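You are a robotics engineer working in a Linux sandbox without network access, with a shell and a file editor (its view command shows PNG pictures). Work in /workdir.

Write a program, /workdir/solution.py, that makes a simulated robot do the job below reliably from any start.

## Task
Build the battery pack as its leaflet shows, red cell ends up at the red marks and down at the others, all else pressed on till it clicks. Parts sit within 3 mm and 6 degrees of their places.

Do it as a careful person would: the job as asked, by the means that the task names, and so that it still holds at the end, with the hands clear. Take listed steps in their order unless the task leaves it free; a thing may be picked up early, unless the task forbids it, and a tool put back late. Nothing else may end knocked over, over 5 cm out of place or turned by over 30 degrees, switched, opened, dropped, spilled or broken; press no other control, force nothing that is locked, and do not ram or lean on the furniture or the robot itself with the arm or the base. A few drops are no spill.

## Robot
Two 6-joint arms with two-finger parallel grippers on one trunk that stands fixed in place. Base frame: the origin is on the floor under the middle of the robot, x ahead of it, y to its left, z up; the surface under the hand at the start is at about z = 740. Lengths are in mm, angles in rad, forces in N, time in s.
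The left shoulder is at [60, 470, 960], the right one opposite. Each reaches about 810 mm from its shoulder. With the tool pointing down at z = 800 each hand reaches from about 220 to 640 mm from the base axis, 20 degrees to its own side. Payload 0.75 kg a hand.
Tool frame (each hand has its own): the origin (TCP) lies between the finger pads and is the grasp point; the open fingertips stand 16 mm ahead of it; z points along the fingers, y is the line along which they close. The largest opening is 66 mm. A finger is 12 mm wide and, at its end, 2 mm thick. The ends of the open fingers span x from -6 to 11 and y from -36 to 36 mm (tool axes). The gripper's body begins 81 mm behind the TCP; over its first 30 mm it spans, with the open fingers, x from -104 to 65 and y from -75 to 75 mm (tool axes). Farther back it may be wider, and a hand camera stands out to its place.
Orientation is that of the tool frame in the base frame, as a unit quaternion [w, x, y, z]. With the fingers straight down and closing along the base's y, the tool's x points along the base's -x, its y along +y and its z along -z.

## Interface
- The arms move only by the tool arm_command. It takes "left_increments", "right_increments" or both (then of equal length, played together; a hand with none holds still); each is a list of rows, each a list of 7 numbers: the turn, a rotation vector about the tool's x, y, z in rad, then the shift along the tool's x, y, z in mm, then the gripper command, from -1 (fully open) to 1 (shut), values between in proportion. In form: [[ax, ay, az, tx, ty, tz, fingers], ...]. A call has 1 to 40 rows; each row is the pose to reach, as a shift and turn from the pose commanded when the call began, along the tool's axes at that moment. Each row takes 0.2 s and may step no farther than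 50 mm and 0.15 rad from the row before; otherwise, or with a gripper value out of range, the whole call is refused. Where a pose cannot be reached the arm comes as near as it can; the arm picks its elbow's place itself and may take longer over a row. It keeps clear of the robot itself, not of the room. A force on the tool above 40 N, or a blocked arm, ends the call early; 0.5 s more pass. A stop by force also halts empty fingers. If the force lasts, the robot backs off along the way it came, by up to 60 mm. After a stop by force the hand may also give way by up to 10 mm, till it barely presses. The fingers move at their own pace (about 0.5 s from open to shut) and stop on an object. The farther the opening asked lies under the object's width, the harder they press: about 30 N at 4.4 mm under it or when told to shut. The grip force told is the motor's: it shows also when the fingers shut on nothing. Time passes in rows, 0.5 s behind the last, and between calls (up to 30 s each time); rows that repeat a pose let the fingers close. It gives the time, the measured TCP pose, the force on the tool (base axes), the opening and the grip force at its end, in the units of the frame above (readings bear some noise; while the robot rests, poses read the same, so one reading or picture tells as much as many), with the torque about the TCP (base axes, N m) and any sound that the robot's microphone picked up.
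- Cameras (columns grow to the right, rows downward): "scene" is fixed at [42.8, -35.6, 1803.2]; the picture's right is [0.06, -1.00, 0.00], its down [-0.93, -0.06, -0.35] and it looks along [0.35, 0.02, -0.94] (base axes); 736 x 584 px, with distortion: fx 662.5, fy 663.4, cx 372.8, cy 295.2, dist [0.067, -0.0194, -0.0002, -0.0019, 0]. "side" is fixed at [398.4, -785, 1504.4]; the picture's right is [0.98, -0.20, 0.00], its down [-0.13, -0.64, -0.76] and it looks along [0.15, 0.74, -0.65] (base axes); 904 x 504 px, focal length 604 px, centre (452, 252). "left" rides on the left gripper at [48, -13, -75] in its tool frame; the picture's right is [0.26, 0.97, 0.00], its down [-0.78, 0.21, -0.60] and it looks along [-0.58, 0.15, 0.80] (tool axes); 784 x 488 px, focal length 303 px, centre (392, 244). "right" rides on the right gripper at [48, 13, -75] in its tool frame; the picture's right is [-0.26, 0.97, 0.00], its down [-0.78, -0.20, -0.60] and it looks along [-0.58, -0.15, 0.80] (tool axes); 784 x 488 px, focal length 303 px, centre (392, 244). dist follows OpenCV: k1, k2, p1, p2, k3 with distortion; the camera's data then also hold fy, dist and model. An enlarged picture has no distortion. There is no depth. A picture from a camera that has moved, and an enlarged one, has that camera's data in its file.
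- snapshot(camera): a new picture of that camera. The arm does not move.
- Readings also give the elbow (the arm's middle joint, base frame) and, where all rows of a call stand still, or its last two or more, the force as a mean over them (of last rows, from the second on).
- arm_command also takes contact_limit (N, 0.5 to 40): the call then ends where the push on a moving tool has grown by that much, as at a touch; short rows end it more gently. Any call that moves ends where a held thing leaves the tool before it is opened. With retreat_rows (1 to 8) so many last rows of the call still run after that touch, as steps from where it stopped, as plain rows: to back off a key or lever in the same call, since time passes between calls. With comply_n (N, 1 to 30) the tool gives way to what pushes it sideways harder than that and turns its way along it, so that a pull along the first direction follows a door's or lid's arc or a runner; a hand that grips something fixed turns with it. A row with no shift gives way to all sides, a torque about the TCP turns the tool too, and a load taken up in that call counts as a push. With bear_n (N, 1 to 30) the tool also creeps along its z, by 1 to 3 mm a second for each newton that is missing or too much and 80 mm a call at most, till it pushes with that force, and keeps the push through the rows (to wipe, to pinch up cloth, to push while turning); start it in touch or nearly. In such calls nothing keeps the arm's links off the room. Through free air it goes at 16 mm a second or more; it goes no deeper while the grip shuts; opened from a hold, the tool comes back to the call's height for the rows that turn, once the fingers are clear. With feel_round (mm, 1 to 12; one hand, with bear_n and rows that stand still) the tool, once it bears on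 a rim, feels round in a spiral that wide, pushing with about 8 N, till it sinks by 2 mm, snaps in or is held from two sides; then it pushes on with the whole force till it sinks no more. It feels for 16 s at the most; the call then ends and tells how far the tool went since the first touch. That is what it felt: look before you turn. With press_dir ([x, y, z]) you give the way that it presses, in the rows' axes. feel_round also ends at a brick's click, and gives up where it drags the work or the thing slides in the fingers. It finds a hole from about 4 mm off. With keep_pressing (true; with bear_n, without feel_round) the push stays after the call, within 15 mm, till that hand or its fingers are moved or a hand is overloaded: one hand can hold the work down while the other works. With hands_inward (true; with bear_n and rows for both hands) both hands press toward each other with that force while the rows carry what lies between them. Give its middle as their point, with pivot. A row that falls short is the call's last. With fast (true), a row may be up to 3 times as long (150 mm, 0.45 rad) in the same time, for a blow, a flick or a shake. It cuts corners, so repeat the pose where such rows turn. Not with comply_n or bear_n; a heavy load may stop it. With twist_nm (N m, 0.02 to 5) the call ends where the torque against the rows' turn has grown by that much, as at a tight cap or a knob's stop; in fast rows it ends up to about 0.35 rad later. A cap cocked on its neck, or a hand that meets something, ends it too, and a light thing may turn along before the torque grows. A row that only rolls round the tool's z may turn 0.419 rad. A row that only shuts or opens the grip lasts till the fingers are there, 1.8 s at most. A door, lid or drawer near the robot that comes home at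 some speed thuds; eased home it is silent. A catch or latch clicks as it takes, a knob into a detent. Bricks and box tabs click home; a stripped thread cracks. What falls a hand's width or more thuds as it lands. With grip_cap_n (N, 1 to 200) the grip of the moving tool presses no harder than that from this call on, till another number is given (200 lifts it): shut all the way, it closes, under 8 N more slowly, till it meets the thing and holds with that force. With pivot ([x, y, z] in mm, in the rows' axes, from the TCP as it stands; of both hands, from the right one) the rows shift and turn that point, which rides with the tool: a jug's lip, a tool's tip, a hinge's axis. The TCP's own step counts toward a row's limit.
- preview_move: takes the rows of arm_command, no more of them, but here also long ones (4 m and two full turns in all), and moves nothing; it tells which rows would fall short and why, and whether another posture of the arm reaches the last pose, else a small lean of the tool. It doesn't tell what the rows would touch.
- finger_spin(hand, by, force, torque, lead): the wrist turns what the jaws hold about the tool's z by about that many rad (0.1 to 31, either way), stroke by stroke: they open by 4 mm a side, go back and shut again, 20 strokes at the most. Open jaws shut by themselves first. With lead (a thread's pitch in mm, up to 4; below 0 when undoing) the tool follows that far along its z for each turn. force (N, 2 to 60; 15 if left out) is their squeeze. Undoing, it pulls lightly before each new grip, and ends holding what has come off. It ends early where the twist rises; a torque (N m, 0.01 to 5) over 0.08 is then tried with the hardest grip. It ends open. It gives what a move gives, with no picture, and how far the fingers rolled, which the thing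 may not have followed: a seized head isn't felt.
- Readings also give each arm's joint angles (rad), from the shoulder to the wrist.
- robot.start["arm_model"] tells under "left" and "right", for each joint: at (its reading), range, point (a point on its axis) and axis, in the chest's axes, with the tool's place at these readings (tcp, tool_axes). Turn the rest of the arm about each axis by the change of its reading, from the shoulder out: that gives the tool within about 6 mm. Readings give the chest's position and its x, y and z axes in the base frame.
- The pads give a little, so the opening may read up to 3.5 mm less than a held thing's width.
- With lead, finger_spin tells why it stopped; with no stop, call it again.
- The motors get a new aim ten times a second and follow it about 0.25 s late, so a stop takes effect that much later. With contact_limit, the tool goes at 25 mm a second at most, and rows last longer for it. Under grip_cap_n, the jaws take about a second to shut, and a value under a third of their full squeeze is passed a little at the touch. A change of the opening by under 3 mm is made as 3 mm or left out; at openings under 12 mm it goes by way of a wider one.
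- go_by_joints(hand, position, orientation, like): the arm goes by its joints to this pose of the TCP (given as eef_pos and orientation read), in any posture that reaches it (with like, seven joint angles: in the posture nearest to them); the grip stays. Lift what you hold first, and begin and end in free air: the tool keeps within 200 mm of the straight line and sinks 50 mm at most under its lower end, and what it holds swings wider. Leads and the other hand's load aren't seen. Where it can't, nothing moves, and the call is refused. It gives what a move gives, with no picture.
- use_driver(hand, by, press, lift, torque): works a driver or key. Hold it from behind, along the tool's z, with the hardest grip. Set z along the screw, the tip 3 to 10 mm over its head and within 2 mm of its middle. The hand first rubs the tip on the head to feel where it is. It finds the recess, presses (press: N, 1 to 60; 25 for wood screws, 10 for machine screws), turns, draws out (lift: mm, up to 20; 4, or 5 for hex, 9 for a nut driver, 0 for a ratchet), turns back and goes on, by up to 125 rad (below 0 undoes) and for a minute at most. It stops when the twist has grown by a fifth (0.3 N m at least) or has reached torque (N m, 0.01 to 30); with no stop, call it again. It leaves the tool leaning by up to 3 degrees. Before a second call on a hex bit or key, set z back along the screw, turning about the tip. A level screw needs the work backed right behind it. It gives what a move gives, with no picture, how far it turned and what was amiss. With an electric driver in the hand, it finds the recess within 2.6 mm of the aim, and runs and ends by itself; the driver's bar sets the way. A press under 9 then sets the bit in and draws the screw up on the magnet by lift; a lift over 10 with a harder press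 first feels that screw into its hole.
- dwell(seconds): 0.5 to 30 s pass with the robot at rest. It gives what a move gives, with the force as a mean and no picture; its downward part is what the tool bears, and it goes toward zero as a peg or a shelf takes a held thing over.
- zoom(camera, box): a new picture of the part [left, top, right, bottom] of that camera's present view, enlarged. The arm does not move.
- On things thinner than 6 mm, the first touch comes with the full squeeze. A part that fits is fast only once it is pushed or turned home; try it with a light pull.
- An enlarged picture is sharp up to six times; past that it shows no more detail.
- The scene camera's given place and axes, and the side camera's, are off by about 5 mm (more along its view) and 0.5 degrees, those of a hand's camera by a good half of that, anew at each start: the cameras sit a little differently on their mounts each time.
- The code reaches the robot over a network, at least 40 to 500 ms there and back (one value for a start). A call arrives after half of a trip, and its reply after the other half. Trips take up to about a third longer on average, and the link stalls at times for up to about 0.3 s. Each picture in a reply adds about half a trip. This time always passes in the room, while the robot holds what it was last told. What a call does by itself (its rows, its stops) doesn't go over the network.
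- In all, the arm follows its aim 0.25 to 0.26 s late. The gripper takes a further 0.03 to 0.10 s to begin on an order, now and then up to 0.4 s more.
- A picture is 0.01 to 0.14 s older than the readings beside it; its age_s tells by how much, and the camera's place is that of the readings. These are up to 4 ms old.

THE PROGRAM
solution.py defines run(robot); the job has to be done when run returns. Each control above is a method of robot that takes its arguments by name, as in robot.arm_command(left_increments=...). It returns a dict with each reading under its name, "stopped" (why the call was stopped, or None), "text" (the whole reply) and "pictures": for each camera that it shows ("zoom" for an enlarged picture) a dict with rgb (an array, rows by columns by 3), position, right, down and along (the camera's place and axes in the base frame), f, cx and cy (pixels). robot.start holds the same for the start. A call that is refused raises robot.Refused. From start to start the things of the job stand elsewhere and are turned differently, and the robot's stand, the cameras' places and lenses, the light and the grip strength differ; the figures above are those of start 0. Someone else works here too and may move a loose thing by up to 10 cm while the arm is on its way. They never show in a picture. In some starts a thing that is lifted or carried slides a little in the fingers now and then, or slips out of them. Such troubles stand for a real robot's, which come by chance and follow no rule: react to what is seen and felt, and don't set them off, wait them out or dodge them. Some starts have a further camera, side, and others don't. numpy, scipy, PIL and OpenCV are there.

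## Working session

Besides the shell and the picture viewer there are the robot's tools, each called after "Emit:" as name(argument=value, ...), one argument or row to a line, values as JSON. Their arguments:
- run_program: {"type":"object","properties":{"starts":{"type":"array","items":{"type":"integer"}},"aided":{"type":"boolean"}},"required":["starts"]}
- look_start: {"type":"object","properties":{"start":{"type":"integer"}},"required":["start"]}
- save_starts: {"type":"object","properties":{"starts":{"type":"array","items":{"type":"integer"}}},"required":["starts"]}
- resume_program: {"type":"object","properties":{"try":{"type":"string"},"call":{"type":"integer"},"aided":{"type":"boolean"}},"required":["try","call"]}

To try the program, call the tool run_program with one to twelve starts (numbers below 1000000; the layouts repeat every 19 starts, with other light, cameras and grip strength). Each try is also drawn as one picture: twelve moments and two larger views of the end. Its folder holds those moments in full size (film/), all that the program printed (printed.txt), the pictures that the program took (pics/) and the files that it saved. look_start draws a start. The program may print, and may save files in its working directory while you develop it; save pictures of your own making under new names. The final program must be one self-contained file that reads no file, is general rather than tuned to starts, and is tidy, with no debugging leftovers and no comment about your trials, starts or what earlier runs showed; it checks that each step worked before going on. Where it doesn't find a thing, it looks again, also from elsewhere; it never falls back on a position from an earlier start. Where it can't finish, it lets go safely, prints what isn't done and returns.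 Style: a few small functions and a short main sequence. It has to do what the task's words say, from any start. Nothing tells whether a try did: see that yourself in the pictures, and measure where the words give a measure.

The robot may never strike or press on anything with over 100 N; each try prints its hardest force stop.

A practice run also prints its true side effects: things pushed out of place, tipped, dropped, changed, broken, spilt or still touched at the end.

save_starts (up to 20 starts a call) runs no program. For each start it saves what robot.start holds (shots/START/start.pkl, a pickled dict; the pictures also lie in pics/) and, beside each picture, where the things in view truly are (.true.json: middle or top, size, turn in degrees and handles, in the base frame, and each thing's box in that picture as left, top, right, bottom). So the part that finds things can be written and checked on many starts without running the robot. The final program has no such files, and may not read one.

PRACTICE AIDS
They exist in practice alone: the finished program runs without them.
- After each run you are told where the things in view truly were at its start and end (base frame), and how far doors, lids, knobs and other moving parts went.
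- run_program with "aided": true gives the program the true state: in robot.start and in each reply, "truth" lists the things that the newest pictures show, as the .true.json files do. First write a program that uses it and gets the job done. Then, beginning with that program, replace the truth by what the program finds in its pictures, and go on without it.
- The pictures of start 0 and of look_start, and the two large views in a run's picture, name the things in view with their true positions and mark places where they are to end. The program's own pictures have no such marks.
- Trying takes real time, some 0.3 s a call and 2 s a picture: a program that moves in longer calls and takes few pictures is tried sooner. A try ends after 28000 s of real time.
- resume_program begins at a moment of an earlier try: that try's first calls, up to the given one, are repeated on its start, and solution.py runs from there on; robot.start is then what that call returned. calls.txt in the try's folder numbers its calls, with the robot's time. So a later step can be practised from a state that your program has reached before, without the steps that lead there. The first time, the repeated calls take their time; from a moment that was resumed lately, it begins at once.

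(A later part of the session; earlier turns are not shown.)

```bash
cd /workdir; cat src/c_parts.py src/d_scene.py
```

```text
# ---------------------------------------------------------------- the parts

TABLE, MAT = 740, 751
TIP = np.array([3.6, 0, 16])  # middle of the fingertips' edge, in the tool frame
UPRIGHT, ON_HEAD = np.eye(4), pose(X * np.pi)
ON_X, ON_Y = pose(Y * np.pi / 2), pose(X * np.pi / 2)


class Kind:
    """A kind of part: its shape, how it can lie, the turns that leave it alike, and how it can be held.

    A pinch is a point between two faces, their normal and their distance.
    Lead is how far the part goes into its seat, stand how high the tray holds it.
    """

    def __init__(self, name, shape, colour, rests, turns=1, pinches=(), lead=0, stand=0):
        self.name, self.shape, self.colour, self.rests = name, shape, colour, rests
        self.lead, self.stand = lead, stand
        self.stable = [rest for rest in rests if abs(rest[2, 2]) < .5 or turns != 2]
        self.corners = shape.corners()
        self.middle = (self.corners.min(0) + self.corners.max(0)) / 2
        self.size = np.ptp(self.corners, axis=0)
        self.turns = np.array([pose(Z * 2 * np.pi * k / turns) for k in range(turns)])
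        grips = []
        for (point, axis, width), pitch, side, depth in itertools.product(
                pinches, np.arange(0, 360, 7.5) * DEG, (1, -1), (5, 2.5, 0, -2)):
            ahead = pose(axis * pitch)[:3, :3] @ np.roll(axis, 1)
            R = np.c_[np.cross(side * axis, ahead), side * axis, ahead]
            grips.append((pose(R, point + depth * ahead - R @ TIP), width, depth))
        self.grips, self.widths, self.depths = (np.array([grip[i] for grip in grips]) for i in range(3))
        self.merits = self.depths / 10

    def held_by(self, grips, widths, merits):
        """The same kind with other grips."""
        kind = copy.copy(self)
        kind.grips, kind.widths, kind.merits = np.array(grips), np.array(widths), np.array(merits)
        return kind

    def askew(self, T):
        """The same kind with all grips that catch a part lying at T, also those that meet it off square."""
        top, sets = apply(T, self.corners)[:, 2].max(), []
        pivots = np.array([pose(at=TIP - depth * Z) for depth in self.depths])
        for a, b in itertools.product(np.arange(-30, 31, 10) * DEG, repeat=2):
            grips, off = self.grips @ pivots @ pose((a, 0, b)) @ np.linalg.inv(pivots), np.hypot(a, b)
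            up = T[2] @ grips
            upper_tip = up @ np.r_[TIP, 1] + abs(up[:, 1]) * self.widths / 2
            keep = (up[:, 2] < -.2) & (abs(up[:, 1]) < .4) & (upper_tip < top - 2) & (off < 37 * DEG)
            sets.append((grips[keep], self.widths[keep] + 2 * round(6 * off), self.merits[keep] - 2.5 * off))
        return self.held_by(*map(np.concatenate, zip(*sets)))

    def nearest_turn(self, T, like):
        """Of the poses that look the same as T, the one nearest to another."""
        poses = T @ self.turns
        return poses[(poses[:, :3, :3] * like[:3, :3]).sum((1, 2)).argmax()]

    def lying(self, turn, x, y, ground):
        """The pose with this turn that has its middle over (x, y) and rests on the ground."""
        middle = apply(turn, self.middle)
        return shift(x - middle[0], y - middle[1], ground - apply(turn, self.corners)[:, 2].min()) @ turn


def plug(name, colour, size, pins, extra=NOTHING, rests=(ON_X, ON_Y, UPRIGHT, ON_HEAD)):
    """A small block with pins under it."""
    w, d, h = size
    pinches = [(Z * h / 2, X, w), (Z * h / 2, Y, d), (Z * (h - 8) / 2, Z, h + 8)]
    return Kind(name, box(w, d, 0, h, 1).dyed(colour) + pins + extra, colour, rests, 2, pinches, 8)


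def blades(apart, width):
    blade = solid(rect(.5, .55 * width, -8), rect(1.2, width, -6), rect(1.2, width, 0))
    return row(blade, (apart / 2,), (-apart / 2,))


def socket(x, colour, apart, width):
    return (box(21, 21, 1.6, 12.2).dyed(colour) + row(mark(rect(1.6, width, 12.2)), (apart / 2,), (-apart / 2,))).at(shift(x))


POSTS = (-57, 10), (57, -4)
HOLES = [(21 * i, y) for i in range(-2, 3) for y in (-10.5, 10.5)]
HOLDER = Kind("holder", box(130, 54, 0, 44, 3).dyed("black") + row(mark(circle(20.4, 44)), *HOLES)
              + row(mark(rect(8.75, 5, 44.2)), *[(21 * i, -23.25) for i in range(-2, 3)])
              + mark(rect(88.3, 14, 27.2)).at(shift(z=25.4) @ ON_Y)
              + row(rod((7.7, 44), (7.7, 72.5)) + rod((3.7, 72.5), (3.7, 76.8), (1, 80.8), n=12), *POSTS),
              "black", [UPRIGHT], 1, [(Z * 34, Y, 54)])
CELL = Kind("cell", rod((16.8, -32.5), (18.4, -31.7), (18.4, 22.6)).dyed("green") + mark(circle(13.2, 32.5)).at(ON_HEAD)
            + rod((18.5, 22.6), (18.5, 31.8), (16.9, 32.6)).dyed("red") + mark(circle(7.4, 32.7, 12)),
            "green", [UPRIGHT, ON_HEAD, ON_Y], 24, [(Z * z, X, 18.4) for z in (-22, 0, 22)], 37)
BOARD = Kind("board", box(122, 43.8, 0, 1.6) + row(mark(circle(4.9, 1.6, 12)), *POSTS)
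             + socket(-34, "yellow", 8.9, 5.5) + socket(0, "black", 12, 8.3) + socket(34, "white", 8, 4.4),
             "yellow", [UPRIGHT], 1, [(Z * 7.5, Y, 21)], 8.3, 10)
FUSE = plug("fuse", "yellow", (19, 10, 13), blades(8.8, 5.2))
BLOCK = plug("terminal block", "black", (26, 30, 21), blades(12, 8), row(mark(rect(2, 22.4, 21)), (-8,), (0,), (8,)))
GAUGE = plug("gauge", "white", (16, 24, 20), blades(8, 4.2), row(mark(rect(7.2, 3, 20)), *[(0, y) for y in (-6.9, -2.3, 2.3, 6.9)]))
BUTTON = plug("button", "black", (14, 22, 9), solid(rect(3.6, 9.6, -8), rect(6, 12, -6.8), rect(6, 12, 0)).dyed("black"))
LID = Kind("lid", box(130, 54, 0, 60).dyed("yellow") + row(box(80, 3.5, 60, 63.5), (0, 20.5), (0, -20.5))
           + mark(rect(28.7, 32.7, 60)) + row(mark(rect(18.7, 26.7, 60)), (34,)) + row(mark(rect(6.5, 12.3, 60)), (54,), (-54,)),
           "yellow", [UPRIGHT], 1, [(Z * 48, Y, 54)], 62)
# ---------------------------------------------------------------- the table, as the scene camera shows it

# log red/green, log blue/green and log brightness, each against the mat's, and their spreads
COLOURS = dict(mat=(0, 0, -.1, .09, .08, .3), wood=(.38, -.4, 0, .07, .09, .25), white=(.22, -.15, .48, .06, .07, .2),
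               black=(.22, -.12, -.65, .06, .07, .45), yellow=(.38, -.88, .05, .12, .2, .4),
               green=(-.45, -.4, -.4, .25, .15, .35), red=(1.2, -.15, -.3, .35, .15, .35))
GRID = np.stack(np.meshgrid(np.arange(200., 800, 2), np.arange(-520., 520, 2), indexing="ij"), -1)
RAIL, FIXTURE = 22, 20  # how high the tray's end rails and its rings and stands are, over the mat


def cell_of(points):
    """Where points lie in the grid of the height maps."""
    return ((np.asarray(points)[..., :2] - GRID[0, 0]) / 2 + .5).astype(int).clip(0, np.array(GRID.shape[:2]) - 1)


def heights_at(heights, points):
    at = cell_of(points)
    return heights[at[..., 0], at[..., 1]]


def with_shape(heights, shape):
    """A height map with a shape put on it."""
    heights = heights.copy()
    for corners, _, _ in shape.solids:
        layer = cv2.fillConvexPoly(np.zeros_like(heights), cv2.convexHull(cell_of(corners)[:, ::-1].astype(np.int32)),
                                   float(corners[:, 2].max()))
        np.maximum(heights, layer, out=heights)
    return heights


def grown(image, radius):
    return cv2.dilate(image, cv2.getStructuringElement(cv2.MORPH_ELLIPSE, (2 * radius + 1,) * 2))


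def opened(mask, size):
    return cv2.morphologyEx(mask.astype(np.uint8), cv2.MORPH_OPEN, np.ones((size, size)))


def hull_of(mask, least):
    """The convex hull round all patches of a mask that have so many pixels."""
    _, labels, stats, _ = cv2.connectedComponentsWithStats(mask)
    points = cv2.findNonZero(mask * (stats[labels, cv2.CC_STAT_AREA] >= least))
    return np.zeros_like(mask) if points is None else cv2.fillConvexPoly(np.zeros_like(mask), cv2.convexHull(points), 1)


def panorama(robot):
    """The work area in one picture, put together from enlarged ones."""
    whole = View(robot.snapshot(camera="scene")["pictures"]["scene"])
    uv = whole.project(list(itertools.product((220, 730), (-450, 450), (TABLE, TABLE + 80))))
    low, high, tile = uv.min(0).clip(0), uv.max(0).clip(None, whole.size), whole.size // 4
    counts = np.ceil((high - low - 6) / (tile - 6)).astype(int)
    corners = itertools.product(*(np.linspace(a, b, n).astype(int) for a, b, n in zip(low, high - tile, counts)))
    return stitch([robot.zoom(camera="scene", box=np.r_[corner, corner + tile].tolist())["pictures"]["zoom"]
                   for corner in corners])


def stitch(tiles):
    f = tiles[0]["f"]
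    spans = np.array([(np.outer((0, 1), tile["rgb"].shape[1::-1]) - (tile["cx"], tile["cy"])) * f / tile["f"] for tile in tiles])
    low = spans.min((0, 1))
    width, height = (spans.max((0, 1)) - low).astype(int)
    rgb = np.full((height, width, 3), 110, np.uint8)
    for tile, span in zip(tiles, spans):
        k = f / tile["f"]
        cv2.warpAffine(tile["rgb"], np.c_[k * np.eye(2), span[0] - low + (k - 1) / 2], (width, height), rgb,
                       cv2.INTER_LINEAR, cv2.BORDER_TRANSPARENT)
    return dict(tiles[0], rgb=rgb, cx=-low[0], cy=-low[1])


def colour_odds(rgb, mat):
    """For each colour, how likely each pixel has it."""
    tone = np.log((cv2.blur(rgb, (3, 3)) + np.float32(10)) / (np.float32(mat) + 10))
    traits = tone[..., 0] - tone[..., 1], tone[..., 2] - tone[..., 1], tone.mean(2).clip(-1)
    odds = {name: (1 + sum(((t - c[i]) / c[i + 3]) ** 2 for i, t in enumerate(traits)) / 6) ** -4 for name, c in COLOURS.items()}
    total = sum(odds.values()) + .005
    return {name: o / total for name, o in odds.items()}


class Thing:
    def __init__(self, kind, T):
        self.kind, self.T = kind, T

    def shape(self):
        return self.kind.shape.at(self.T)

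    def middle(self):
        return apply(self.T, self.kind.middle)


class Survey:
    """One look over the table: the ground, the fixtures on it, and a search for parts."""

    def __init__(self, picture, correction):
        self.view = View(picture, correction @ camera_pose(picture))
        plan = self.plan(self.view.rgb, MAT).astype(float)
        self.mat_colour = np.median(plan[(plan[..., 2] > 1.15 * plan[..., 0]) & (plan[..., 1] > 1.1 * plan[..., 0])], 0)
        odds = colour_odds(self.plan(self.view.rgb, MAT), self.mat_colour)
        _, labels, stats, _ = cv2.connectedComponentsWithStats(opened(odds["mat"] > .6, 3))
        middle, size, angle = cv2.minAreaRect(GRID[labels == 1 + stats[1:, cv2.CC_STAT_AREA].argmax()].astype(np.float32))
        tray = pose(Z * (angle + 90 * (size[0] < size[1])) * DEG, (*middle, 0))
        self.ground = with_shape(np.full(GRID.shape[:2], TABLE, np.float32), box(max(size), min(size) + 4, 0, MAT).at(tray))
        rails = row(box(14, min(size) + 8, 0, MAT + RAIL), (max(size) / 2 + 6,), (-max(size) / 2 - 6,))
        wood = opened(colour_odds(self.plan(self.view.rgb, MAT + FIXTURE / 2), self.mat_colour)["wood"] > .5, 2)
        wood = cv2.morphologyEx(wood, cv2.MORPH_CLOSE, np.ones((7, 7))) * (-grown(-self.ground, 10) == MAT)
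        leaflet = hull_of(opened(odds["white"] > .5, 2) * (self.ground == TABLE) * (GRID[..., 0] > middle[0]), 400)
        self.fixed = with_shape(self.ground + FIXTURE * wood + 4 * np.cumsum(leaflet, 0, np.float32), rails.at(tray))
        dark = (odds["black"] + odds["mat"] > .4) & (self.ground == TABLE)
        self.table = (leaflet + opened(dark, 20) == 0) & (GRID[..., 0] > 240) & (abs(GRID[..., 1] - middle[1]) < max(size) / 2 + 110)
        self.odds = colour_odds(self.view.rgb, self.mat_colour)

    def plan(self, image, height):
        """The picture laid onto the grid at some height."""
        points = np.dstack([GRID, np.full(GRID.shape[:2], height)])
        return cv2.remap(cv2.blur(image, (3, 3)), self.view.project(points).astype(np.float32), None, cv2.INTER_LINEAR)

    def blobs(self, kind, taken, count):
        """The likeliest places of patches with the kind's colour and size."""
        patch = np.vstack([corners for corners, _, colour in kind.shape.solids if colour == kind.colour])
        size = np.sort(np.ptp(patch, axis=0))
        height = MAT + size[1] / 2
        odds = -grown(-grown(self.plan(self.odds[kind.colour] * ~taken, height) * self.table, 1), 1)
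        inner, outer = (cv2.blur(odds, (int(n) // 2 | 1,) * 2) for n in (.8 * size[1], 1.5 * size[2] + 10))
        score = inner - outer
        tops = np.argwhere((score >= grown(score, int(size[1] / 3))) & (score > .1))
        tops = tops[np.argsort(-score[tuple(tops.T)])[:count]]
        return [np.r_[GRID[i, j], height] for i, j in tops], patch.mean(0)

    def colour_match(self, thing, taken):
        """How well the picture has the thing's colours inside its outline, and not around it."""
        view, shape = self.view.around(thing.middle(), norm(thing.kind.size)), thing.shape()
        u, v = (self.view.centre - view.centre).round().astype(int)
        window = np.s_[v:v + view.size[1], u:u + view.size[0]]
        canvas, free = view.paint(shape), ~taken[window]
        shares = [self.odds[colour][window][(canvas == i) & free] for i, (_, _, colour) in enumerate(shape.solids) if colour]
        sizes = np.sqrt([share.size for share in shares]) + 1e-6
        inside = sum(share.sum() / size for share, size in zip(shares, sizes)) / sizes.sum()
        rim = (grown(np.uint8(canvas >= 0), 7) > grown(np.uint8(canvas >= 0), 2)) & free
        return inside - self.odds[thing.kind.colour][window][rim].sum() / (rim.sum() + 1)

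    def examine(self, kind, point, anchor, taken):
        """The best score and pose for a part whose anchor shows at this point."""
        view, results = self.view.around(point, norm(kind.size) + 15), []
        for rest in kind.rests:
            guesses = []
            for turn in yaws(kind, rest):
                T = kind.lying(turn, *point[:2], heights_at(self.ground, point) + kind.stand)
                at = apply(T, anchor)
                guesses.append(pose(at=view.cast(view.project(point), at[2]) - at) @ T)
            for T, quality in match_resting([view], kind, guesses, 5 + kind.size.max() / 3, 1):
                results.append((quality + self.colour_match(Thing(kind, T), taken), T))
        return max(results, key=lambda result: result[0])

    def find(self, kind, count, others):
        """Up to count parts of a kind that are not among the other things, the clearest first."""
        found, known = [], {}
        while len(found) < count:
            self.view.screen = sum((thing.shape() for thing in others + found), NOTHING)
            taken = grown(self.view.paint(self.view.screen), 3) >= 0
            points, anchor = self.blobs(kind, taken, 8)
            score, T = 0, None
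            for point in map(tuple, points):
                if point not in known:
                    known[point] = self.examine(kind, np.array(point), anchor, taken)
                score, T = max((score, T), known[point], key=lambda result: result[0])
                if score > 1.2:
                    break
            if score < .7:
                break
            found.append(Thing(kind, T))
            found[-1].score = score
            known = {point: result for point, result in known.items() if norm(point - found[-1].middle()) > 60}
        return found


def yaws(kind, rest, step=0):
    """The turns about the vertical that a part lying this way may have, so many degrees apart."""
    alike = len(kind.turns) if abs(rest[2, 2]) > .9 else 1
    return [pose(Z * a) @ rest for a in np.arange(0, 2 * np.pi / alike, (step or (15 if kind.size.max() < 100 else 5)) * DEG)]


def match_resting(views, kind, guesses, radius, give):
    """Fit the best few guesses for a resting part; give is how unsure its height and tilt are."""
    results = []
    for _, T in sweep(views[0], kind.shape, guesses, radius, 3):
        middle, level = apply(T, kind.middle), apply(guesses[0], kind.middle)[2]
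        T = pose(at=views[0].cast(views[0].project(middle), level) - middle) @ T
        results.append(refine(views, kind.shape, T, T, spread(np.array([give, give, 10]), np.array([5, 5, give])))[:2])
    return results
```

```bash
cd /workdir; cat src/e_arm.py
```

```text
# ---------------------------------------------------------------- the arms

UPPER, FORE, WRIST = np.array([60., 0, 300]), 300, 199.7
LOW = np.array([-3.05, -1.81, .04, -3.05, -1.83, -3.05])
HIGH = np.array([3.05, 1.22, 3.1, 3.05, 2.19, 3.05])
FLANGE = ON_X[:3, :3]
STIFFNESS = np.array([43, 265, 227, 10, 37, 10])  # of the joints, N m per rad


def about(axis, angles):
    return Rotation.from_rotvec(np.multiply.outer(angles, axis).reshape(-1, 3)).as_matrix().reshape(np.shape(angles) + (3, 3))


def hand_pose(at, heading, lean, roll=0):
    """A tool that leans from straight down toward a heading; with no roll the camera is on its lower side."""
    return pose(about(Z, heading) @ about(Y, np.pi - lean) @ about(Z, roll), at)


def fingers(width):
    def ring(z, x0, x1, y0, y1):
        return rect(x1 - x0, y1 - y0, z) + [(x0 + x1) / 2, (y0 + y1 + width) / 2, 0]
    middle = ring(-25, -18, 21, 3.8, 17.5)
    finger = solid(middle, ring(16, -1.4, 8.65, 0, 1.5)) + solid(ring(-76, -20, 20, 5, 26), ring(-48, -27, 27, 5, 27), middle)
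    return finger + finger.at(np.diag([1, -1, 1, 1]))


def lattice(*spans):
    return np.array(list(itertools.product(*(np.linspace(a, b, 2 + int((b - a) / (8 if b == 75 else 20))) for a, b in spans))))


BODY = np.vstack([lattice((-20, 19), (-75, 75), (-99, -76)), lattice((-115, -38), (-22, 22), (-140, -97)),
                  lattice((35, 65), (-26, 26), (-93, -70)), lattice((-38, 38), (-35, 35), (-220, -135))])


class Arm:
    """One arm. Poses are true ones: the readings are corrected by what calibration found."""

    def __init__(self, robot, hand):
        self.robot, self.hand, self.side = robot, hand, 1 if hand == "left" else -1
        self.shoulder = np.array([60, 470 * self.side, 960])
        self.errors = np.zeros(12)  # of the joints' zeros, then of the camera's mount
        self.reply, self.opening, self.load = robot.start, 66, NOTHING
        self.aim = self.reading()
        self.mount = inv(self.aim) @ camera_pose(robot.start["pictures"][hand])
        self.lens = robot.start["pictures"][hand]
        self.home = hand_pose((290, 540 * self.side, 1000), 0, 0)

    def forward(self, q):
        q, s = np.moveaxis(q, -1, 0), -self.side
        upper = about(Z, s * q[0]) @ about(Y, q[1])
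        fore = upper @ about(Y, q[2] - np.pi / 2)
        T = np.zeros(q.shape[1:] + (4, 4)) + np.eye(4)
        T[..., :3, :3] = fore @ about(X, s * q[3]) @ about(Y, q[4]) @ about(X, s * q[5]) @ FLANGE
        T[..., :3, 3] = self.shoulder + upper @ UPPER + FORE * fore[..., 0] + WRIST * T[..., :3, 2]
        return T

    def inverse(self, T):
        """Joint angles for tool poses, and by how many millimetres the arm could reach farther."""
        wrist, s, upper = T[..., :3, 3] - WRIST * T[..., :3, 2] - self.shoulder, -self.side, norm(UPPER)
        far = norm(wrist, axis=-1)
        waist, rise = np.arctan2(wrist[..., 1], wrist[..., 0]), np.arcsin(wrist[..., 2] / far)
        up, down = (np.arccos(((a * a + far * far - b * b) / (2 * a * far)).clip(-1, 1)) for a, b in ((upper, FORE), (FORE, upper)))
        lift = np.arctan2(UPPER[2], UPPER[0]) - rise - up
        M = about(Y, rise - down) @ about(Z, -waist) @ T[..., :3, :3] @ FLANGE.T
        q = [s * waist, lift, down - rise - lift + np.pi / 2, s * np.arctan2(M[..., 1, 0], -M[..., 2, 0]),
             np.arccos(M[..., 0, 0].clip(-1, 1)), s * np.arctan2(M[..., 0, 1], M[..., 0, 2])]
        return np.stack(q, -1), upper + FORE - far

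    def ease(self, T):
        """How far tool poses are from the arm's limits: 0 is just usable, 1 is comfortable."""
        q, spare = self.inverse(T)
        q = q - self.errors[:6]
        limits = np.minimum(q - LOW, HIGH - q).min(-1)
        return np.min([(spare - 6) / 35, (limits - .08) / .25, (q[..., 4] - .2) / .4], 0).clip(None, 1)

    def reading(self):
        w, x, y, z = self.reply[self.hand + "_orientation"]
        return pose(Rotation.from_quat([x, y, z, w]).as_matrix(), self.reply[self.hand + "_eef_pos"])

    def joints(self):
        return np.delete(self.reply[self.hand + "_joint angles"], 2)

    def width(self):
        return self.reply[self.hand + "_width"]

    def corrected(self, reading, q):
        return reading @ inv(self.forward(q)) @ self.forward(q + self.errors[:6])

    def tool(self):
        return self.corrected(self.reading(), self.joints())

    def camera(self, picture, q):
        return self.corrected(camera_pose(picture) @ inv(self.mount), q) @ self.mount @ untwist(self.errors[6:])

    def look(self, point, radius):
        """An enlarged view of what is within some millimetres of a point."""
        whole = View(self.lens, self.tool() @ self.mount @ untwist(self.errors[6:]))
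        half = (whole.size / whole.size[1] * max(radius * whole.scale(point) * 1.15, 41)).clip(None, whole.size / 2)
        middle = whole.project(point).clip(half, whole.size - half)
        frame = np.r_[middle - half, middle + half].astype(int).tolist()
        picture = self.robot.zoom(camera=self.hand, box=frame)["pictures"]["zoom"]
        view = View(picture, self.camera(picture, self.joints()), self.fingers())
        view.picture, view.tool = picture, view.T @ inv(self.mount @ untwist(self.errors[6:]))
        return view

    def fingers(self):
        return fingers(self.width()).at(self.tool())

    def facing(self, point, heading, lean, roll, distance):
        """The tool pose at which the camera looks straight at a point."""
        camera = hand_pose((0, 0, 0), heading, lean, roll) @ self.mount
        return hand_pose(point - distance * camera[:3, 2] - camera[:3, 3], heading, lean, roll)

    def swing(self, q, tries=3):
        """Go by the joints, in halves where the robot refuses the whole way."""
        T = self.forward(q)
        try:
            self.reply = self.robot.go_by_joints(
                hand=self.hand, position=T[:3, 3].tolist(), like=np.insert(q, 2, 0).tolist(),
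                orientation=np.roll(Rotation.from_matrix(T[:3, :3]).as_quat(), 1).tolist())
        except self.robot.Refused:
            if not tries:
                raise Setback("the way is refused")
            self.swing((self.joints() + q) / 2, tries - 1)
            self.swing(q, tries - 1)
        self.aim = self.reading() if self.reply["stopped"] else T

    def travel(self, T, heights):
        """Go to a pose in free air, by way of a higher one where the height map asks for it."""
        start, end = self.joints() + self.errors[:6], self.inverse(T)[0]
        if norm(twist(inv(self.aim) @ self.forward(end - self.errors[:6]))) < 1e-3:
            return
        points, heights = np.vstack([BODY, (fingers(self.opening) + self.load).corners()]), grown(heights, 8)
        for lift in (0, .1, .2, .3, .45):
            via = (start + end) / 2 - np.eye(6)[1] * lift
            room = clearance(self.forward(np.vstack([np.linspace(start, via, 12), np.linspace(via, end, 12)])), points, heights)
            if room.min() > min(25, room[0] - 3, room[-1] - 3):
                break
        for q in [via, end] if lift else [end]:
            self.swing(q - self.errors[:6])

    def glide(self, aim, step=30, hold=0, **options):
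        """Command a straight move of at most step millimetres a row, with the fingers at the set opening."""
        move = twist(inv(self.aim) @ aim)
        count = min(int(max(norm(move[:3]) / .12, norm(move[3:]) / step)) + 1, 40 - hold)
        rows = [[*(move * min(k / count, 1)).tolist(), 1 - self.opening / 33] for k in range(1, count + hold + 1)]
        self.reply = self.robot.arm_command(**{self.hand + "_increments": rows}, **options)
        self.aim = self.reading() if self.reply["stopped"] or "bear_n" in options else aim
        return self.reply

    def move(self, T, step=30, **options):
        """Go straight to a pose, without making up for friction."""
        return self.glide(self.forward(self.inverse(T)[0] - self.errors[:6]), step, **options)

    def set_fingers(self, opening):
        self.opening = min(opening, 66)
        self.glide(self.aim, hold=2)

    def miss(self, T, point):
        return between(self.tool(), T, point)

    def steer(self, miss, point, fine=True, push=0):
        """Change the aim by a turn and a shift of a point that rides with the tool, and by a downward force.

        Fine steering leaves the joints with much friction alone and lets the tool turn a little instead.
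        """
        poses = self.forward(self.joints() + self.errors[:6] + 1e-4 * np.eye(7)[:, :6])
        levers = np.array([between(poses[6], T, point) for T in poses[:6]]) / 1e-4
        weights, costs = (np.array([9, 9, 9, 1, 1, .4]), np.diag([100, 15, 100, 2, 2, 2])) if fine else (
            np.array([200, 200, 200, 1, 1, 1]), np.diag([2, 10, 10, 2, 2, 2]))
        step = np.linalg.lstsq(np.vstack([(levers * weights).T, costs]), np.r_[miss * weights, np.zeros(6)], rcond=None)[0]
        return self.glide(self.forward(self.inverse(self.aim)[0] + step - push * levers[:, 5] / 1000 / STIFFNESS), 6)

    def settle(self, T, point=TIP, tolerance=.5):
        """Bring a point that rides with the tool over its place at a pose, at about its height."""
        for turn in range(14):
            miss = self.miss(T, point)
            rough = turn < 8 and (norm(miss[:3]) > .8 * DEG or norm(miss[3:5]) > 2.5 or abs(miss[5]) > 3)
            if not rough and norm(miss[3:5]) < tolerance:
                break
            self.steer(miss * [.8, .8, .8, .9, .9, (2 if miss[5] > 3 else .8) * rough], point, not rough)

    def lower(self, T, point=TIP, step=3, patience=7):
        """Go down to a pose in steps, keeping over it. Gives the height left where something holds the tool up."""
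        stuck = 0
        for _ in range(45):
            miss = self.miss(T, point)
            if miss[5] > -.6 or stuck >= patience or self.reply["stopped"]:
                break
            drop = min(-miss[5] + .3 * stuck, step)
            self.steer(np.r_[miss[:5] * (.3 if stuck else .8), -drop], point, norm(miss[:3]) < 1.5 * DEG)
            stuck = stuck + drop if self.miss(T, point)[5] - miss[5] < drop / 3 else 0
        return -self.miss(T, point)[5]

    def press(self, point, most):
        """Push straight down, harder and harder, till something clicks."""
        aim, heard = self.aim, False
        for _ in range(int(most / 4)):
            heard = "click" in self.steer(np.zeros(6), point, push=4)["text"]
            if heard or self.reply["stopped"]:
                break
        if not self.reply["stopped"]:
            self.glide(aim, 10)
        return heard

    def rise(self, height):
        """Go straight up: the shoulder's friction is taken up first, so that the tool does not stray."""
        start = self.joints() - np.eye(6)[1] * .03 + [0, 0, -.006, 0, 0, 0]
        self.glide(self.forward(start), 12)
        self.glide(raised(self.aim, height), 12)


def between(now, T, point):
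    """The turn, and the shift of a point that rides along, from one pose to another."""
    return np.r_[twist(T @ inv(now))[:3], apply(T, point) - apply(now, point)]


class Setback(Exception):
    """A step did not work out."""


def clearance(tools, points, heights):
    """For each tool pose, how high the lowest of its points is over a height map."""
    to_grid = np.diag([.5, .5, 1, 1]) @ shift(*-GRID[0, 0])
    rows, points = np.float32(to_grid @ tools), np.float32(np.c_[points, np.ones(len(points))].T)
    lowest = [np.zeros(0)]
    for k in range(0, len(rows), 256):
        i, j, z = (rows[k:k + 256, axis] @ points for axis in range(3))
        lowest.append((z - cv2.remap(heights, j, i, cv2.INTER_NEAREST, borderMode=cv2.BORDER_REPLICATE)).min(1))
    return np.concatenate(lowest)


def calibration_poses(arm, point, heights, count=8):
    """Poses that look at a point with the wrist turned in many ways."""
    heading = np.arctan2(*(point - arm.shoulder)[1::-1])
    poses = np.array([arm.facing(point, heading + a * DEG, lean * DEG, roll * DEG, distance) for a, lean, roll, distance
                      in itertools.product((-50, -25, 0, 25, 50), (15, 30, 45, 60), range(0, 360, 45), (190, 230, 280))])
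    points = np.vstack([BODY, fingers(66).corners()])
    poses = poses[(arm.ease(poses) > .2) & (clearance(poses, points, grown(heights, 25)) > 45)]
    joints = arm.inverse(poses)[0] * [1, 1, 1, 1, 2, 1]
    chosen = [joints[:, 5].argmin()]
    while len(chosen) < count:
        chosen.append(norm(joints[:, None] - joints[chosen], axis=2).min(1).argmax())
    return poses[sorted(chosen, key=lambda i: joints[i, 5])]


def calibrate(arms, holder, heights):
    """Find each arm's joint and camera errors, and the holder's true pose, from many views of the holder."""
    shots, loose = [], spread(6, 20)
    for arm in arms:
        for T in calibration_poses(arm, holder.middle(), heights):
            arm.travel(T, heights)
            view = arm.look(holder.middle(), 80)
            guesses = sweep(view, HOLDER.shape, [holder.T @ pose(Z * a * DEG) for a in range(-8, 9, 2)], 45, 5)
            seen, quality, info = max((refine([view], HOLDER.shape, G, G, loose, (4, 3, 2, 1.5, 1, .6, .4))
                                       for _, G in guesses), key=lambda fit: fit[1])
            if quality > .5:
                shots.append([arm, view, arm.joints(), inv(view.T) @ seen, info])
        arm.travel(arm.home, heights)
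    if min(sum(shot[0] is arm for shot in shots) for arm in arms) < 4:
        raise Setback("the hand cameras do not show the holder")
    first = pose(Z * twist(holder.T)[2], (*holder.T[:2, 3], MAT))
    sigma = np.r_[np.tile(np.r_[np.array([.6, .6, .6, 2, 2, 2.5, .3, .3, .3]) * DEG, 2.5, 2.5, 5], 2), 2 * DEG, 15, 15]

    def residuals(x):
        arms[0].errors, arms[1].errors, (yaw, dx, dy) = np.split(x * sigma, [12, 24])
        holder.T = first @ pose(Z * yaw, (dx, dy, 0))
        return np.concatenate([weight @ twist(inv(arm.camera(view.picture, q) @ seen) @ holder.T)
                               for (arm, view, q, seen, _), weight in zip(shots, weights)] + [x])

    x, floor = np.zeros(len(sigma)), np.linalg.inv(spread(.12, .12))
    for _ in range(3):
        weights = [np.linalg.cholesky(np.linalg.inv(np.linalg.inv(shot[4] + loose) + floor)).T for shot in shots]
        x = least_squares(residuals, x, loss="soft_l1", f_scale=2, max_nfev=12).x
        residuals(x)
        for shot in shots:
            arm, view, q = shot[:3]
            view.T = arm.camera(view.picture, q)
            seen, _, shot[4] = refine([view], HOLDER.shape, holder.T, holder.T, loose, (1.5, 1, .6, .4))
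            shot[3] = inv(view.T) @ seen
    return shots
```

```bash
cd /workdir; cat src/f_plan.py src/g_job.py
```

```text
# ---------------------------------------------------------------- choosing grips

PLAY = 4  # how far each open finger stands off the part
NEVER = -np.inf


def raised(T, height):
    T = np.array(T)
    T[..., 2, 3] += height
    return T


@functools.cache
def finger_points(width):
    shut, wide = fingers(width), fingers(min(width + 2 * PLAY, 66))
    points = np.vstack([shut.edges[::2, :3], wide.edges[::2, :3]])
    return np.vstack([points[points[:, 2] > 8], points[points[:, 2] <= 8][::3], wide.corners()])


def overhead(tools, kind, grips, ceiling):
    """The tool poses, raised till hand and part are clear of everything on the table."""
    parts = tools @ np.linalg.inv(grips)
    lowest = np.minimum((BODY @ tools[..., 2, :3, None])[..., 0].min(-1) + tools[..., 2, 3],
                        (kind.corners @ parts[..., 2, :3, None])[..., 0].min(-1) + parts[..., 2, 3])
    return raised(tools, (ceiling - lowest).clip(20))


class Options:
    """Poses of a part at one end of a move, with a score for each arm, pose and grip.

    Gaps tell how far over a pose the fingers have to stay.
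    """

    def __init__(self, kind, poses, scores, gaps):
        self.kind, self.poses, self.scores, self.gaps = kind, poses, scores, gaps

    def best(self):
        """The best score for each arm and grip."""
        return self.scores.max(1)

    def joined(self, other, count):
        """For each of so many places, the best score of a move between it and the other end."""
        return (self.scores + other.best()[:, None]).max((0, 2)).reshape(count, -1).max(1)


class Room:
    """What is in the way of a hand, as height maps with narrow and wide margins."""

    def __init__(self, arms, heights):
        self.arms, self.heights = arms, heights
        self.ceiling = heights[GRID[..., 0] < 630].max() + 22
        self.narrow, self.fair, self.wide = (grown(heights, r) for r in (1, 3, 8))

    def rate(self, kind, places, wanted=True, slack=0):
        """The options for holding a part at any of these places."""
        poses = (np.reshape(places, (-1, 1, 4, 4)) @ kind.turns).reshape(-1, 4, 4)
        tools = poses[:, None] @ kind.grips
        scores, gaps = np.full((len(self.arms),) + tools.shape[:2], NEVER), np.zeros(tools.shape[:2])
        usable = wanted & (tools[..., 2, 2] < -.2) & (abs(tools[..., 2, 1]) < (.14 if kind is CELL else .6))
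        for width in np.unique(kind.widths):
            index = np.argwhere(usable & (kind.widths == width))
            T = tools[tuple(index.T)]
            above = overhead(T, kind, kind.grips[index[:, 1]], self.ceiling)
            ease = np.array([np.minimum(arm.ease(T), arm.ease(above) + .15)
                             - 9 * (abs(arm.inverse(T)[0] - arm.inverse(above)[0]).max(-1) > 1.2) for arm in self.arms])
            keep = ease.max(0) > 0
            index, T, ease, points = index[keep], T[keep], ease[:, keep], finger_points(width)
            gap = (1 - np.minimum(clearance(T, points, self.narrow), clearance(T, BODY, self.fair) - 4)).clip(0)
            keep = gap <= slack
            index, T, ease, gap = index[keep], raised(T[keep], gap[keep]), ease[:, keep], gap[keep]
            score = (1.5 * np.sqrt(ease.clip(0)) - gap / 15 - .5 * T[:, 2, 2] - 3 * T[:, 2, 1] ** 2 + kind.merits[index[:, 1]]
                     + clearance(T, points, self.fair).clip(-6, 3) / 8 + clearance(T, BODY, self.wide).clip(-10, 25) / 35)
            scores[(slice(None), *index.T)] = np.where(ease > 0, score, NEVER)
            gaps[tuple(index.T)] = gap
        return Options(kind, poses, scores, gaps)

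    def ways_to_take(self, thing):
        """The options for taking a part up somehow, kept to the best few hundred grips."""
        for kind in (thing.kind, thing.kind.askew(thing.T)):
            scores = self.rate(kind, thing.T).best().max(0)
            if scores.max() > 2.2:
                break
        best = np.argsort(-scores)[:300]
        return self.rate(kind.held_by(kind.grips[best], kind.widths[best], kind.merits[best]), thing.T)

    def free_places(self, kind, barred):
        """For each way that a part may lie, the roomiest places on the mat: to the right, in the middle and to the left."""
        distance = 2 * cv2.distanceTransform(np.uint8((self.heights == MAT) & ~barred), cv2.DIST_L2, 5)
        spots, places = GRID[::6, ::6][distance[::6, ::6] > 10], []
        low, high = kind.corners.min(0), kind.corners.max(0)
        for turn in (turn for rest in kind.stable for turn in yaws(kind, rest, 30)):
            poses = np.array([kind.lying(turn, 0, 0, MAT)] * len(spots))
            poses[:, :2, 3] += spots
            room = clearance(np.diag([1, 1, 0, 1]) @ poses, lattice(*zip(low, high)), -distance)
            for y in (-200, -30, 140):
                fit = (room > 10) & (abs(spots[:, 1] - y) < 90)
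                if fit.any():
                    places.append(poses[fit][(room.clip(0, 45) - abs(spots[:, 0] - 410) / 8)[fit].argmax()])
        return places


class Plan:
    """An arm and its grip for one move, and the part's pose at both ends as that grip takes it."""

    def __init__(self, arms, thing, here, there, final=True):
        total = here.best() + there.best()
        a, g = np.unravel_index(total.argmax(), total.shape)
        i, j = here.scores[a, :, g].argmax(), there.scores[a, :, g].argmax()
        self.thing, self.final, self.score, self.arm = thing, final, total[a, g], arms[a]
        self.grip, self.width = here.kind.grips[g], here.kind.widths[g]
        self.start, self.end, self.gap = here.poses[i], there.poses[j], there.gaps[j, g]


def relay(thing, room, barred, there=None):
    """A move that lays a part down on a free place, where it can be taken up in a way that suits the options there."""
    here, places = room.ways_to_take(thing), np.array(room.free_places(thing.kind, barred) or [thing.T])
    inward, onward = (room.rate(end.kind, places, end.best().max(0) > NEVER).joined(end, len(places))
                      for end in (here, there or here))
    onward = onward.clip(0)
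    best = (inward + onward + 2 * np.minimum(inward, onward)).argmax()
    plan = Plan(room.arms, thing, here, room.rate(here.kind, places[best]), False)
    plan.score = min(inward[best], onward[best]) - 2
    return plan
# ---------------------------------------------------------------- the job

STEPS = ([(CELL, shift(x, y, 39.5)) for x, y in HOLES if x % 42 == 0]
         + [(CELL, shift(x, y, 39.5) @ ON_HEAD) for x, y in HOLES if x % 42]
         + [(BOARD, shift(z=72.5)), (FUSE, shift(-34, 0, 84.7)), (BLOCK, shift(0, 0, 84.7)), (GAUGE, shift(34, 0, 84.7)),
            (LID, shift(z=44)), (BUTTON, shift(-54, 0, 104)), (BUTTON, shift(54, 0, 104))])
HIGH_GROUND = np.full(GRID.shape[:2], MAT + 85, np.float32)


def level(T):
    return pose(Z * twist(T)[2], (*T[:2, 3], MAT))


def shapes(things):
    return sum((thing.shape() for thing in things), NOTHING)


class Job:
    def __init__(self, robot):
        self.robot, self.arms = robot, [Arm(robot, "left"), Arm(robot, "right")]
        self.built, self.loose = [], []

    def things(self, *without):
        return [thing for thing in [self.holder] + self.built + self.loose if thing not in without]

    def heights(self, *without):
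        return with_shape(self.survey.fixed, shapes(self.things(*without)))

    def other(self, arm):
        return self.arms[arm is self.arms[0]]

    def get_ready(self):
        for arm in self.arms:
            arm.travel(arm.home, HIGH_GROUND)
        survey = Survey(panorama(self.robot), np.eye(4))
        self.holder, = survey.find(HOLDER, 1, [])
        seen = level(self.holder.T)
        calibrate(self.arms, self.holder, np.maximum(survey.fixed, HIGH_GROUND))
        self.correction, self.site = self.holder.T @ inv(seen), self.holder.T
        self.take_stock()

    def take_stock(self):
        self.survey, self.loose = Survey(panorama(self.robot), self.correction), []
        for kind in (LID, BOARD, CELL, BLOCK, FUSE, GAUGE, BUTTON):
            missing = sum(step[0] is kind for step in STEPS) - sum(thing.kind is kind for thing in self.built)
            self.loose += self.survey.find(kind, missing, [self.holder] + self.built + self.loose)

    def room(self, *without):
        return Room(self.arms, self.heights(*without))

    def barred(self, *things):
        """Where nothing is to be laid down: round the holder's own place, behind it, and near these things."""
        along, across, _ = np.moveaxis(apply(inv(self.site), np.dstack([GRID, GRID[..., 0] * 0])), -1, 0)
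        barred = (abs(along) < 105) & (across > -50)
        for thing in things:
            barred |= norm(GRID - thing.middle()[:2], axis=2) < 150
        return barred

    def plan(self, things, goal):
        """The best move that brings one of these parts to the goal, or nearer to it."""
        kind = things[0].kind
        there = self.room(*things[:kind is HOLDER]).rate(kind, goal, slack=kind.lead * .55)
        plans = [Plan(self.arms, thing, self.room(thing).rate(kind, thing.T, there.best().max(0) > NEVER), there)
                 for thing in things]
        for thing in things:
            if max(plan.score for plan in plans) < 3:
                plans.append(relay(thing, self.room(thing), self.barred(), there))
        return max(plans, key=lambda plan: plan.score)

    def blockers(self, thing):
        """The things that have to go before a part can be taken."""
        def ease(*without):
            return self.room(thing, *without).ways_to_take(thing).scores.max()
        near = [other for other in [self.holder] * (not self.built) + self.loose
                if other is not thing and norm(other.middle() - thing.middle()) < 220]
        enough = min(ease(*near) - .4, 1.2)
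        for other in list(near):
            if ease(*(t for t in near if t is not other)) >= enough:
                near.remove(other)
        return near

    def cut_off(self):
        """The parts that the grown pack would bar the way to."""
        later = Room(self.arms, with_shape(self.survey.fixed, box(130, 54, 0, 108).at(self.site)))
        bare = Room(self.arms, self.survey.fixed)
        return [thing for thing in self.loose if norm(thing.middle() - self.holder.middle()) < 200
                and later.ways_to_take(thing).scores.max() < min(1.2, bare.ways_to_take(thing).scores.max() - .4)]

    # ---- looking

    def locate(self, thing, view):
        """Find a resting part in a hand camera's view."""
        kind, middle = thing.kind, thing.middle()
        view.screen += shapes(self.things(thing))
        fits = [(quality + .04, T) for T, quality in match_resting([view], kind, [thing.T], 12, 3)]
        for rest in kind.rests * (len(kind.turns) == 2):
            guesses = [kind.lying(turn, *middle[:2], heights_at(self.survey.ground, middle)) for turn in yaws(kind, rest)]
            fits += [(quality, T) for T, quality in match_resting([view], kind, guesses, 15, 3)]
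        quality, T = max(fits, key=lambda fit: fit[0])
        if quality < .45:
            raise Setback(f"the {kind.name} is not where it was")
        thing.T = kind.nearest_turn(T, thing.T)
        return quality

    def pack(self):
        """The holder with all that is clicked onto it, in the holder's frame."""
        return shapes([self.holder] + [t for t in self.built if t.kind is not CELL]).at(inv(self.holder.T))

    def move_pack(self, T):
        move = T @ inv(self.holder.T)
        for thing in [self.holder] + self.built:
            thing.T = move @ thing.T

    def view_pack(self, arm, thing):
        """Both hands' views of a part at the pack, each lined up with the pack, whose place they correct."""
        radius = thing.kind.size.max() / 2 + 45
        views = [a.look(thing.middle() - Z * 15, radius) for a in (arm, self.other(arm))]
        hands, pack = arm.fingers() + self.other(arm).fingers() + shapes(self.loose_but(thing)), self.pack()
        for view in views:
            view.screen = hands + thing.shape() + shapes(t for t in self.built if t.kind is CELL)
        flat = spread(np.array([.3, .3, 3]), np.array([4, 4, .5]))
        guesses = [self.holder.T] + [G for _, G in sweep(views[1], pack, [self.holder.T @ pose(Z * a * DEG) for a in (-4, -2, 0, 2, 4)], 12, 2)]
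        T, quality, _ = max((refine(views, pack, G, level(G), flat) for G in guesses), key=lambda fit: fit[1])
        if quality < .4:
            raise Setback("the holder is not where it was")
        self.move_pack(level(T))
        for view in views:
            correction = self.holder.T @ inv(refine([view], pack, T, T, spread(.3, .6), (1, .6, .4))[0])
            view.T, view.screen = correction @ view.T, hands + shapes([self.holder] + self.built)
        return views

    def loose_but(self, thing):
        return [other for other in self.loose if other is not thing]

    def find_grip(self, views, thing, grip):
        """How a part sits in the hand that took the first view."""
        tool, shape = views[0].tool, thing.kind.shape
        T, held = tool @ inv(grip), spread(np.array([3, 10, 3]), np.array([4, 1.5, 4]), tool[:3, :3])
        tip = apply(tool, TIP)
        slid = [pose(tool[:3, 1] * a * DEG, tip) @ pose(at=-tip) @ T for a in range(-30, 31, 6)]
        guesses = [T] + [G for _, G in sweep(views[0], shape, slid, 12, 3)]
        thing.T, quality, _ = max((refine(views, shape, G, T, held) for G in guesses), key=lambda fit: fit[1])
        self.quality = quality
        return inv(thing.T) @ tool

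    # ---- handling

    def take(self, choose):
        """Go to a part, look at it from near by and lift it. Gives the plan that it was taken by."""
        plan = choose()
        for _ in range(4):
            if plan.score == NEVER:
                raise Setback(f"the {plan.thing.kind.name} is out of reach")
            arm, thing, heights = plan.arm, plan.thing, self.heights()
            before, ceiling = thing.T, self.room().ceiling
            self.other(arm).travel(self.other(arm).home, heights)
            arm.travel(overhead(plan.start @ plan.grip @ shift(z=-50), thing.kind, plan.grip, ceiling - 30), heights)
            view = arm.look(thing.middle(), norm(thing.kind.size) / 2 + 25)
            self.locate(thing, view)
            change = between(before, thing.T, thing.kind.middle)
            if norm(change[:3]) < 6 * DEG and norm(change[3:]) < 5:
                break
            plan = choose()
        else:
            raise Setback(f"the {thing.kind.name} is not seen clearly")
        grip = inv(before) @ plan.start @ plan.grip
        arm.opening = min(plan.width + 2 * PLAY, 66)
        arm.move(overhead(thing.T @ grip, thing.kind, plan.grip, ceiling - 30))
        arm.move(raised(thing.T @ grip, 40), 15)
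        arm.settle(raised(thing.T @ grip, 30), tolerance=1.5)
        near = arm.look(thing.middle(), norm(thing.kind.size) / 2 + 12)
        near.screen += shapes(self.things(thing))
        thing.T, self.quality, _ = refine([view, near], thing.kind.shape, thing.T, thing.T, spread(3, 3))
        arm.settle(raised(thing.T @ grip, 30), tolerance=1)
        arm.lower(raised(thing.T @ grip, 6), step=8)
        arm.lower(thing.T @ grip)
        arm.set_fingers(0)
        plan.grip = inv(plan.start) @ before @ inv(thing.T) @ arm.tool()
        arm.load = thing.kind.shape.at(inv(plan.grip))
        arm.rise(overhead(arm.tool(), thing.kind, plan.grip, ceiling)[2, 3] - arm.tool()[2, 3])
        return plan

    def let_go(self, plan):
        arm = plan.arm
        arm.set_fingers(plan.width + 2 * PLAY)
        arm.load = NOTHING
        arm.rise(45)

    def insert(self, plan):
        """Bring a held part into its seat on the pack."""
        arm, thing, kind, grip = plan.arm, plan.thing, plan.thing.kind, plan.grip
        seat, watcher, room = inv(self.holder.T) @ plan.end, self.other(arm), self.room(thing)
        arm.travel(overhead(plan.end @ grip, kind, grip, room.ceiling), room.heights)
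        spot = plan.end[:3, 3]
        watcher.travel(watcher.facing(spot, np.arctan2(*(spot - watcher.shoulder)[1::-1]), 25 * DEG, 0, 320), room.heights)
        for height in (kind.lead + 5, plan.gap):
            thing.T = arm.tool() @ inv(grip)
            grip = self.find_grip(self.view_pack(arm, thing), thing, grip)
            goal = self.holder.T @ seat
            nose = apply(inv(grip) @ inv(goal), [*goal[:2, 3], apply(goal, kind.corners)[:, 2].min()])
            arm.settle(raised(goal @ grip, -arm.miss(goal @ grip, nose)[5]), nose)
            left = arm.lower(raised(goal @ grip, height), nose, 3 if height < 9 else 6) + height
        if kind is not CELL:
            arm.press(nose, 32)
        self.let_go(plan)
        thing.T = goal
        views = self.view_pack(arm, thing)
        goal = self.holder.T @ seat
        thing.T, self.quality, _ = refine(views, kind.shape, goal, goal, spread(3, 3))
        print("off", fmt(inv(goal) @ thing.T), self.quality)
        thing.T = goal
        self.loose.remove(thing)
        self.built.append(thing)
```

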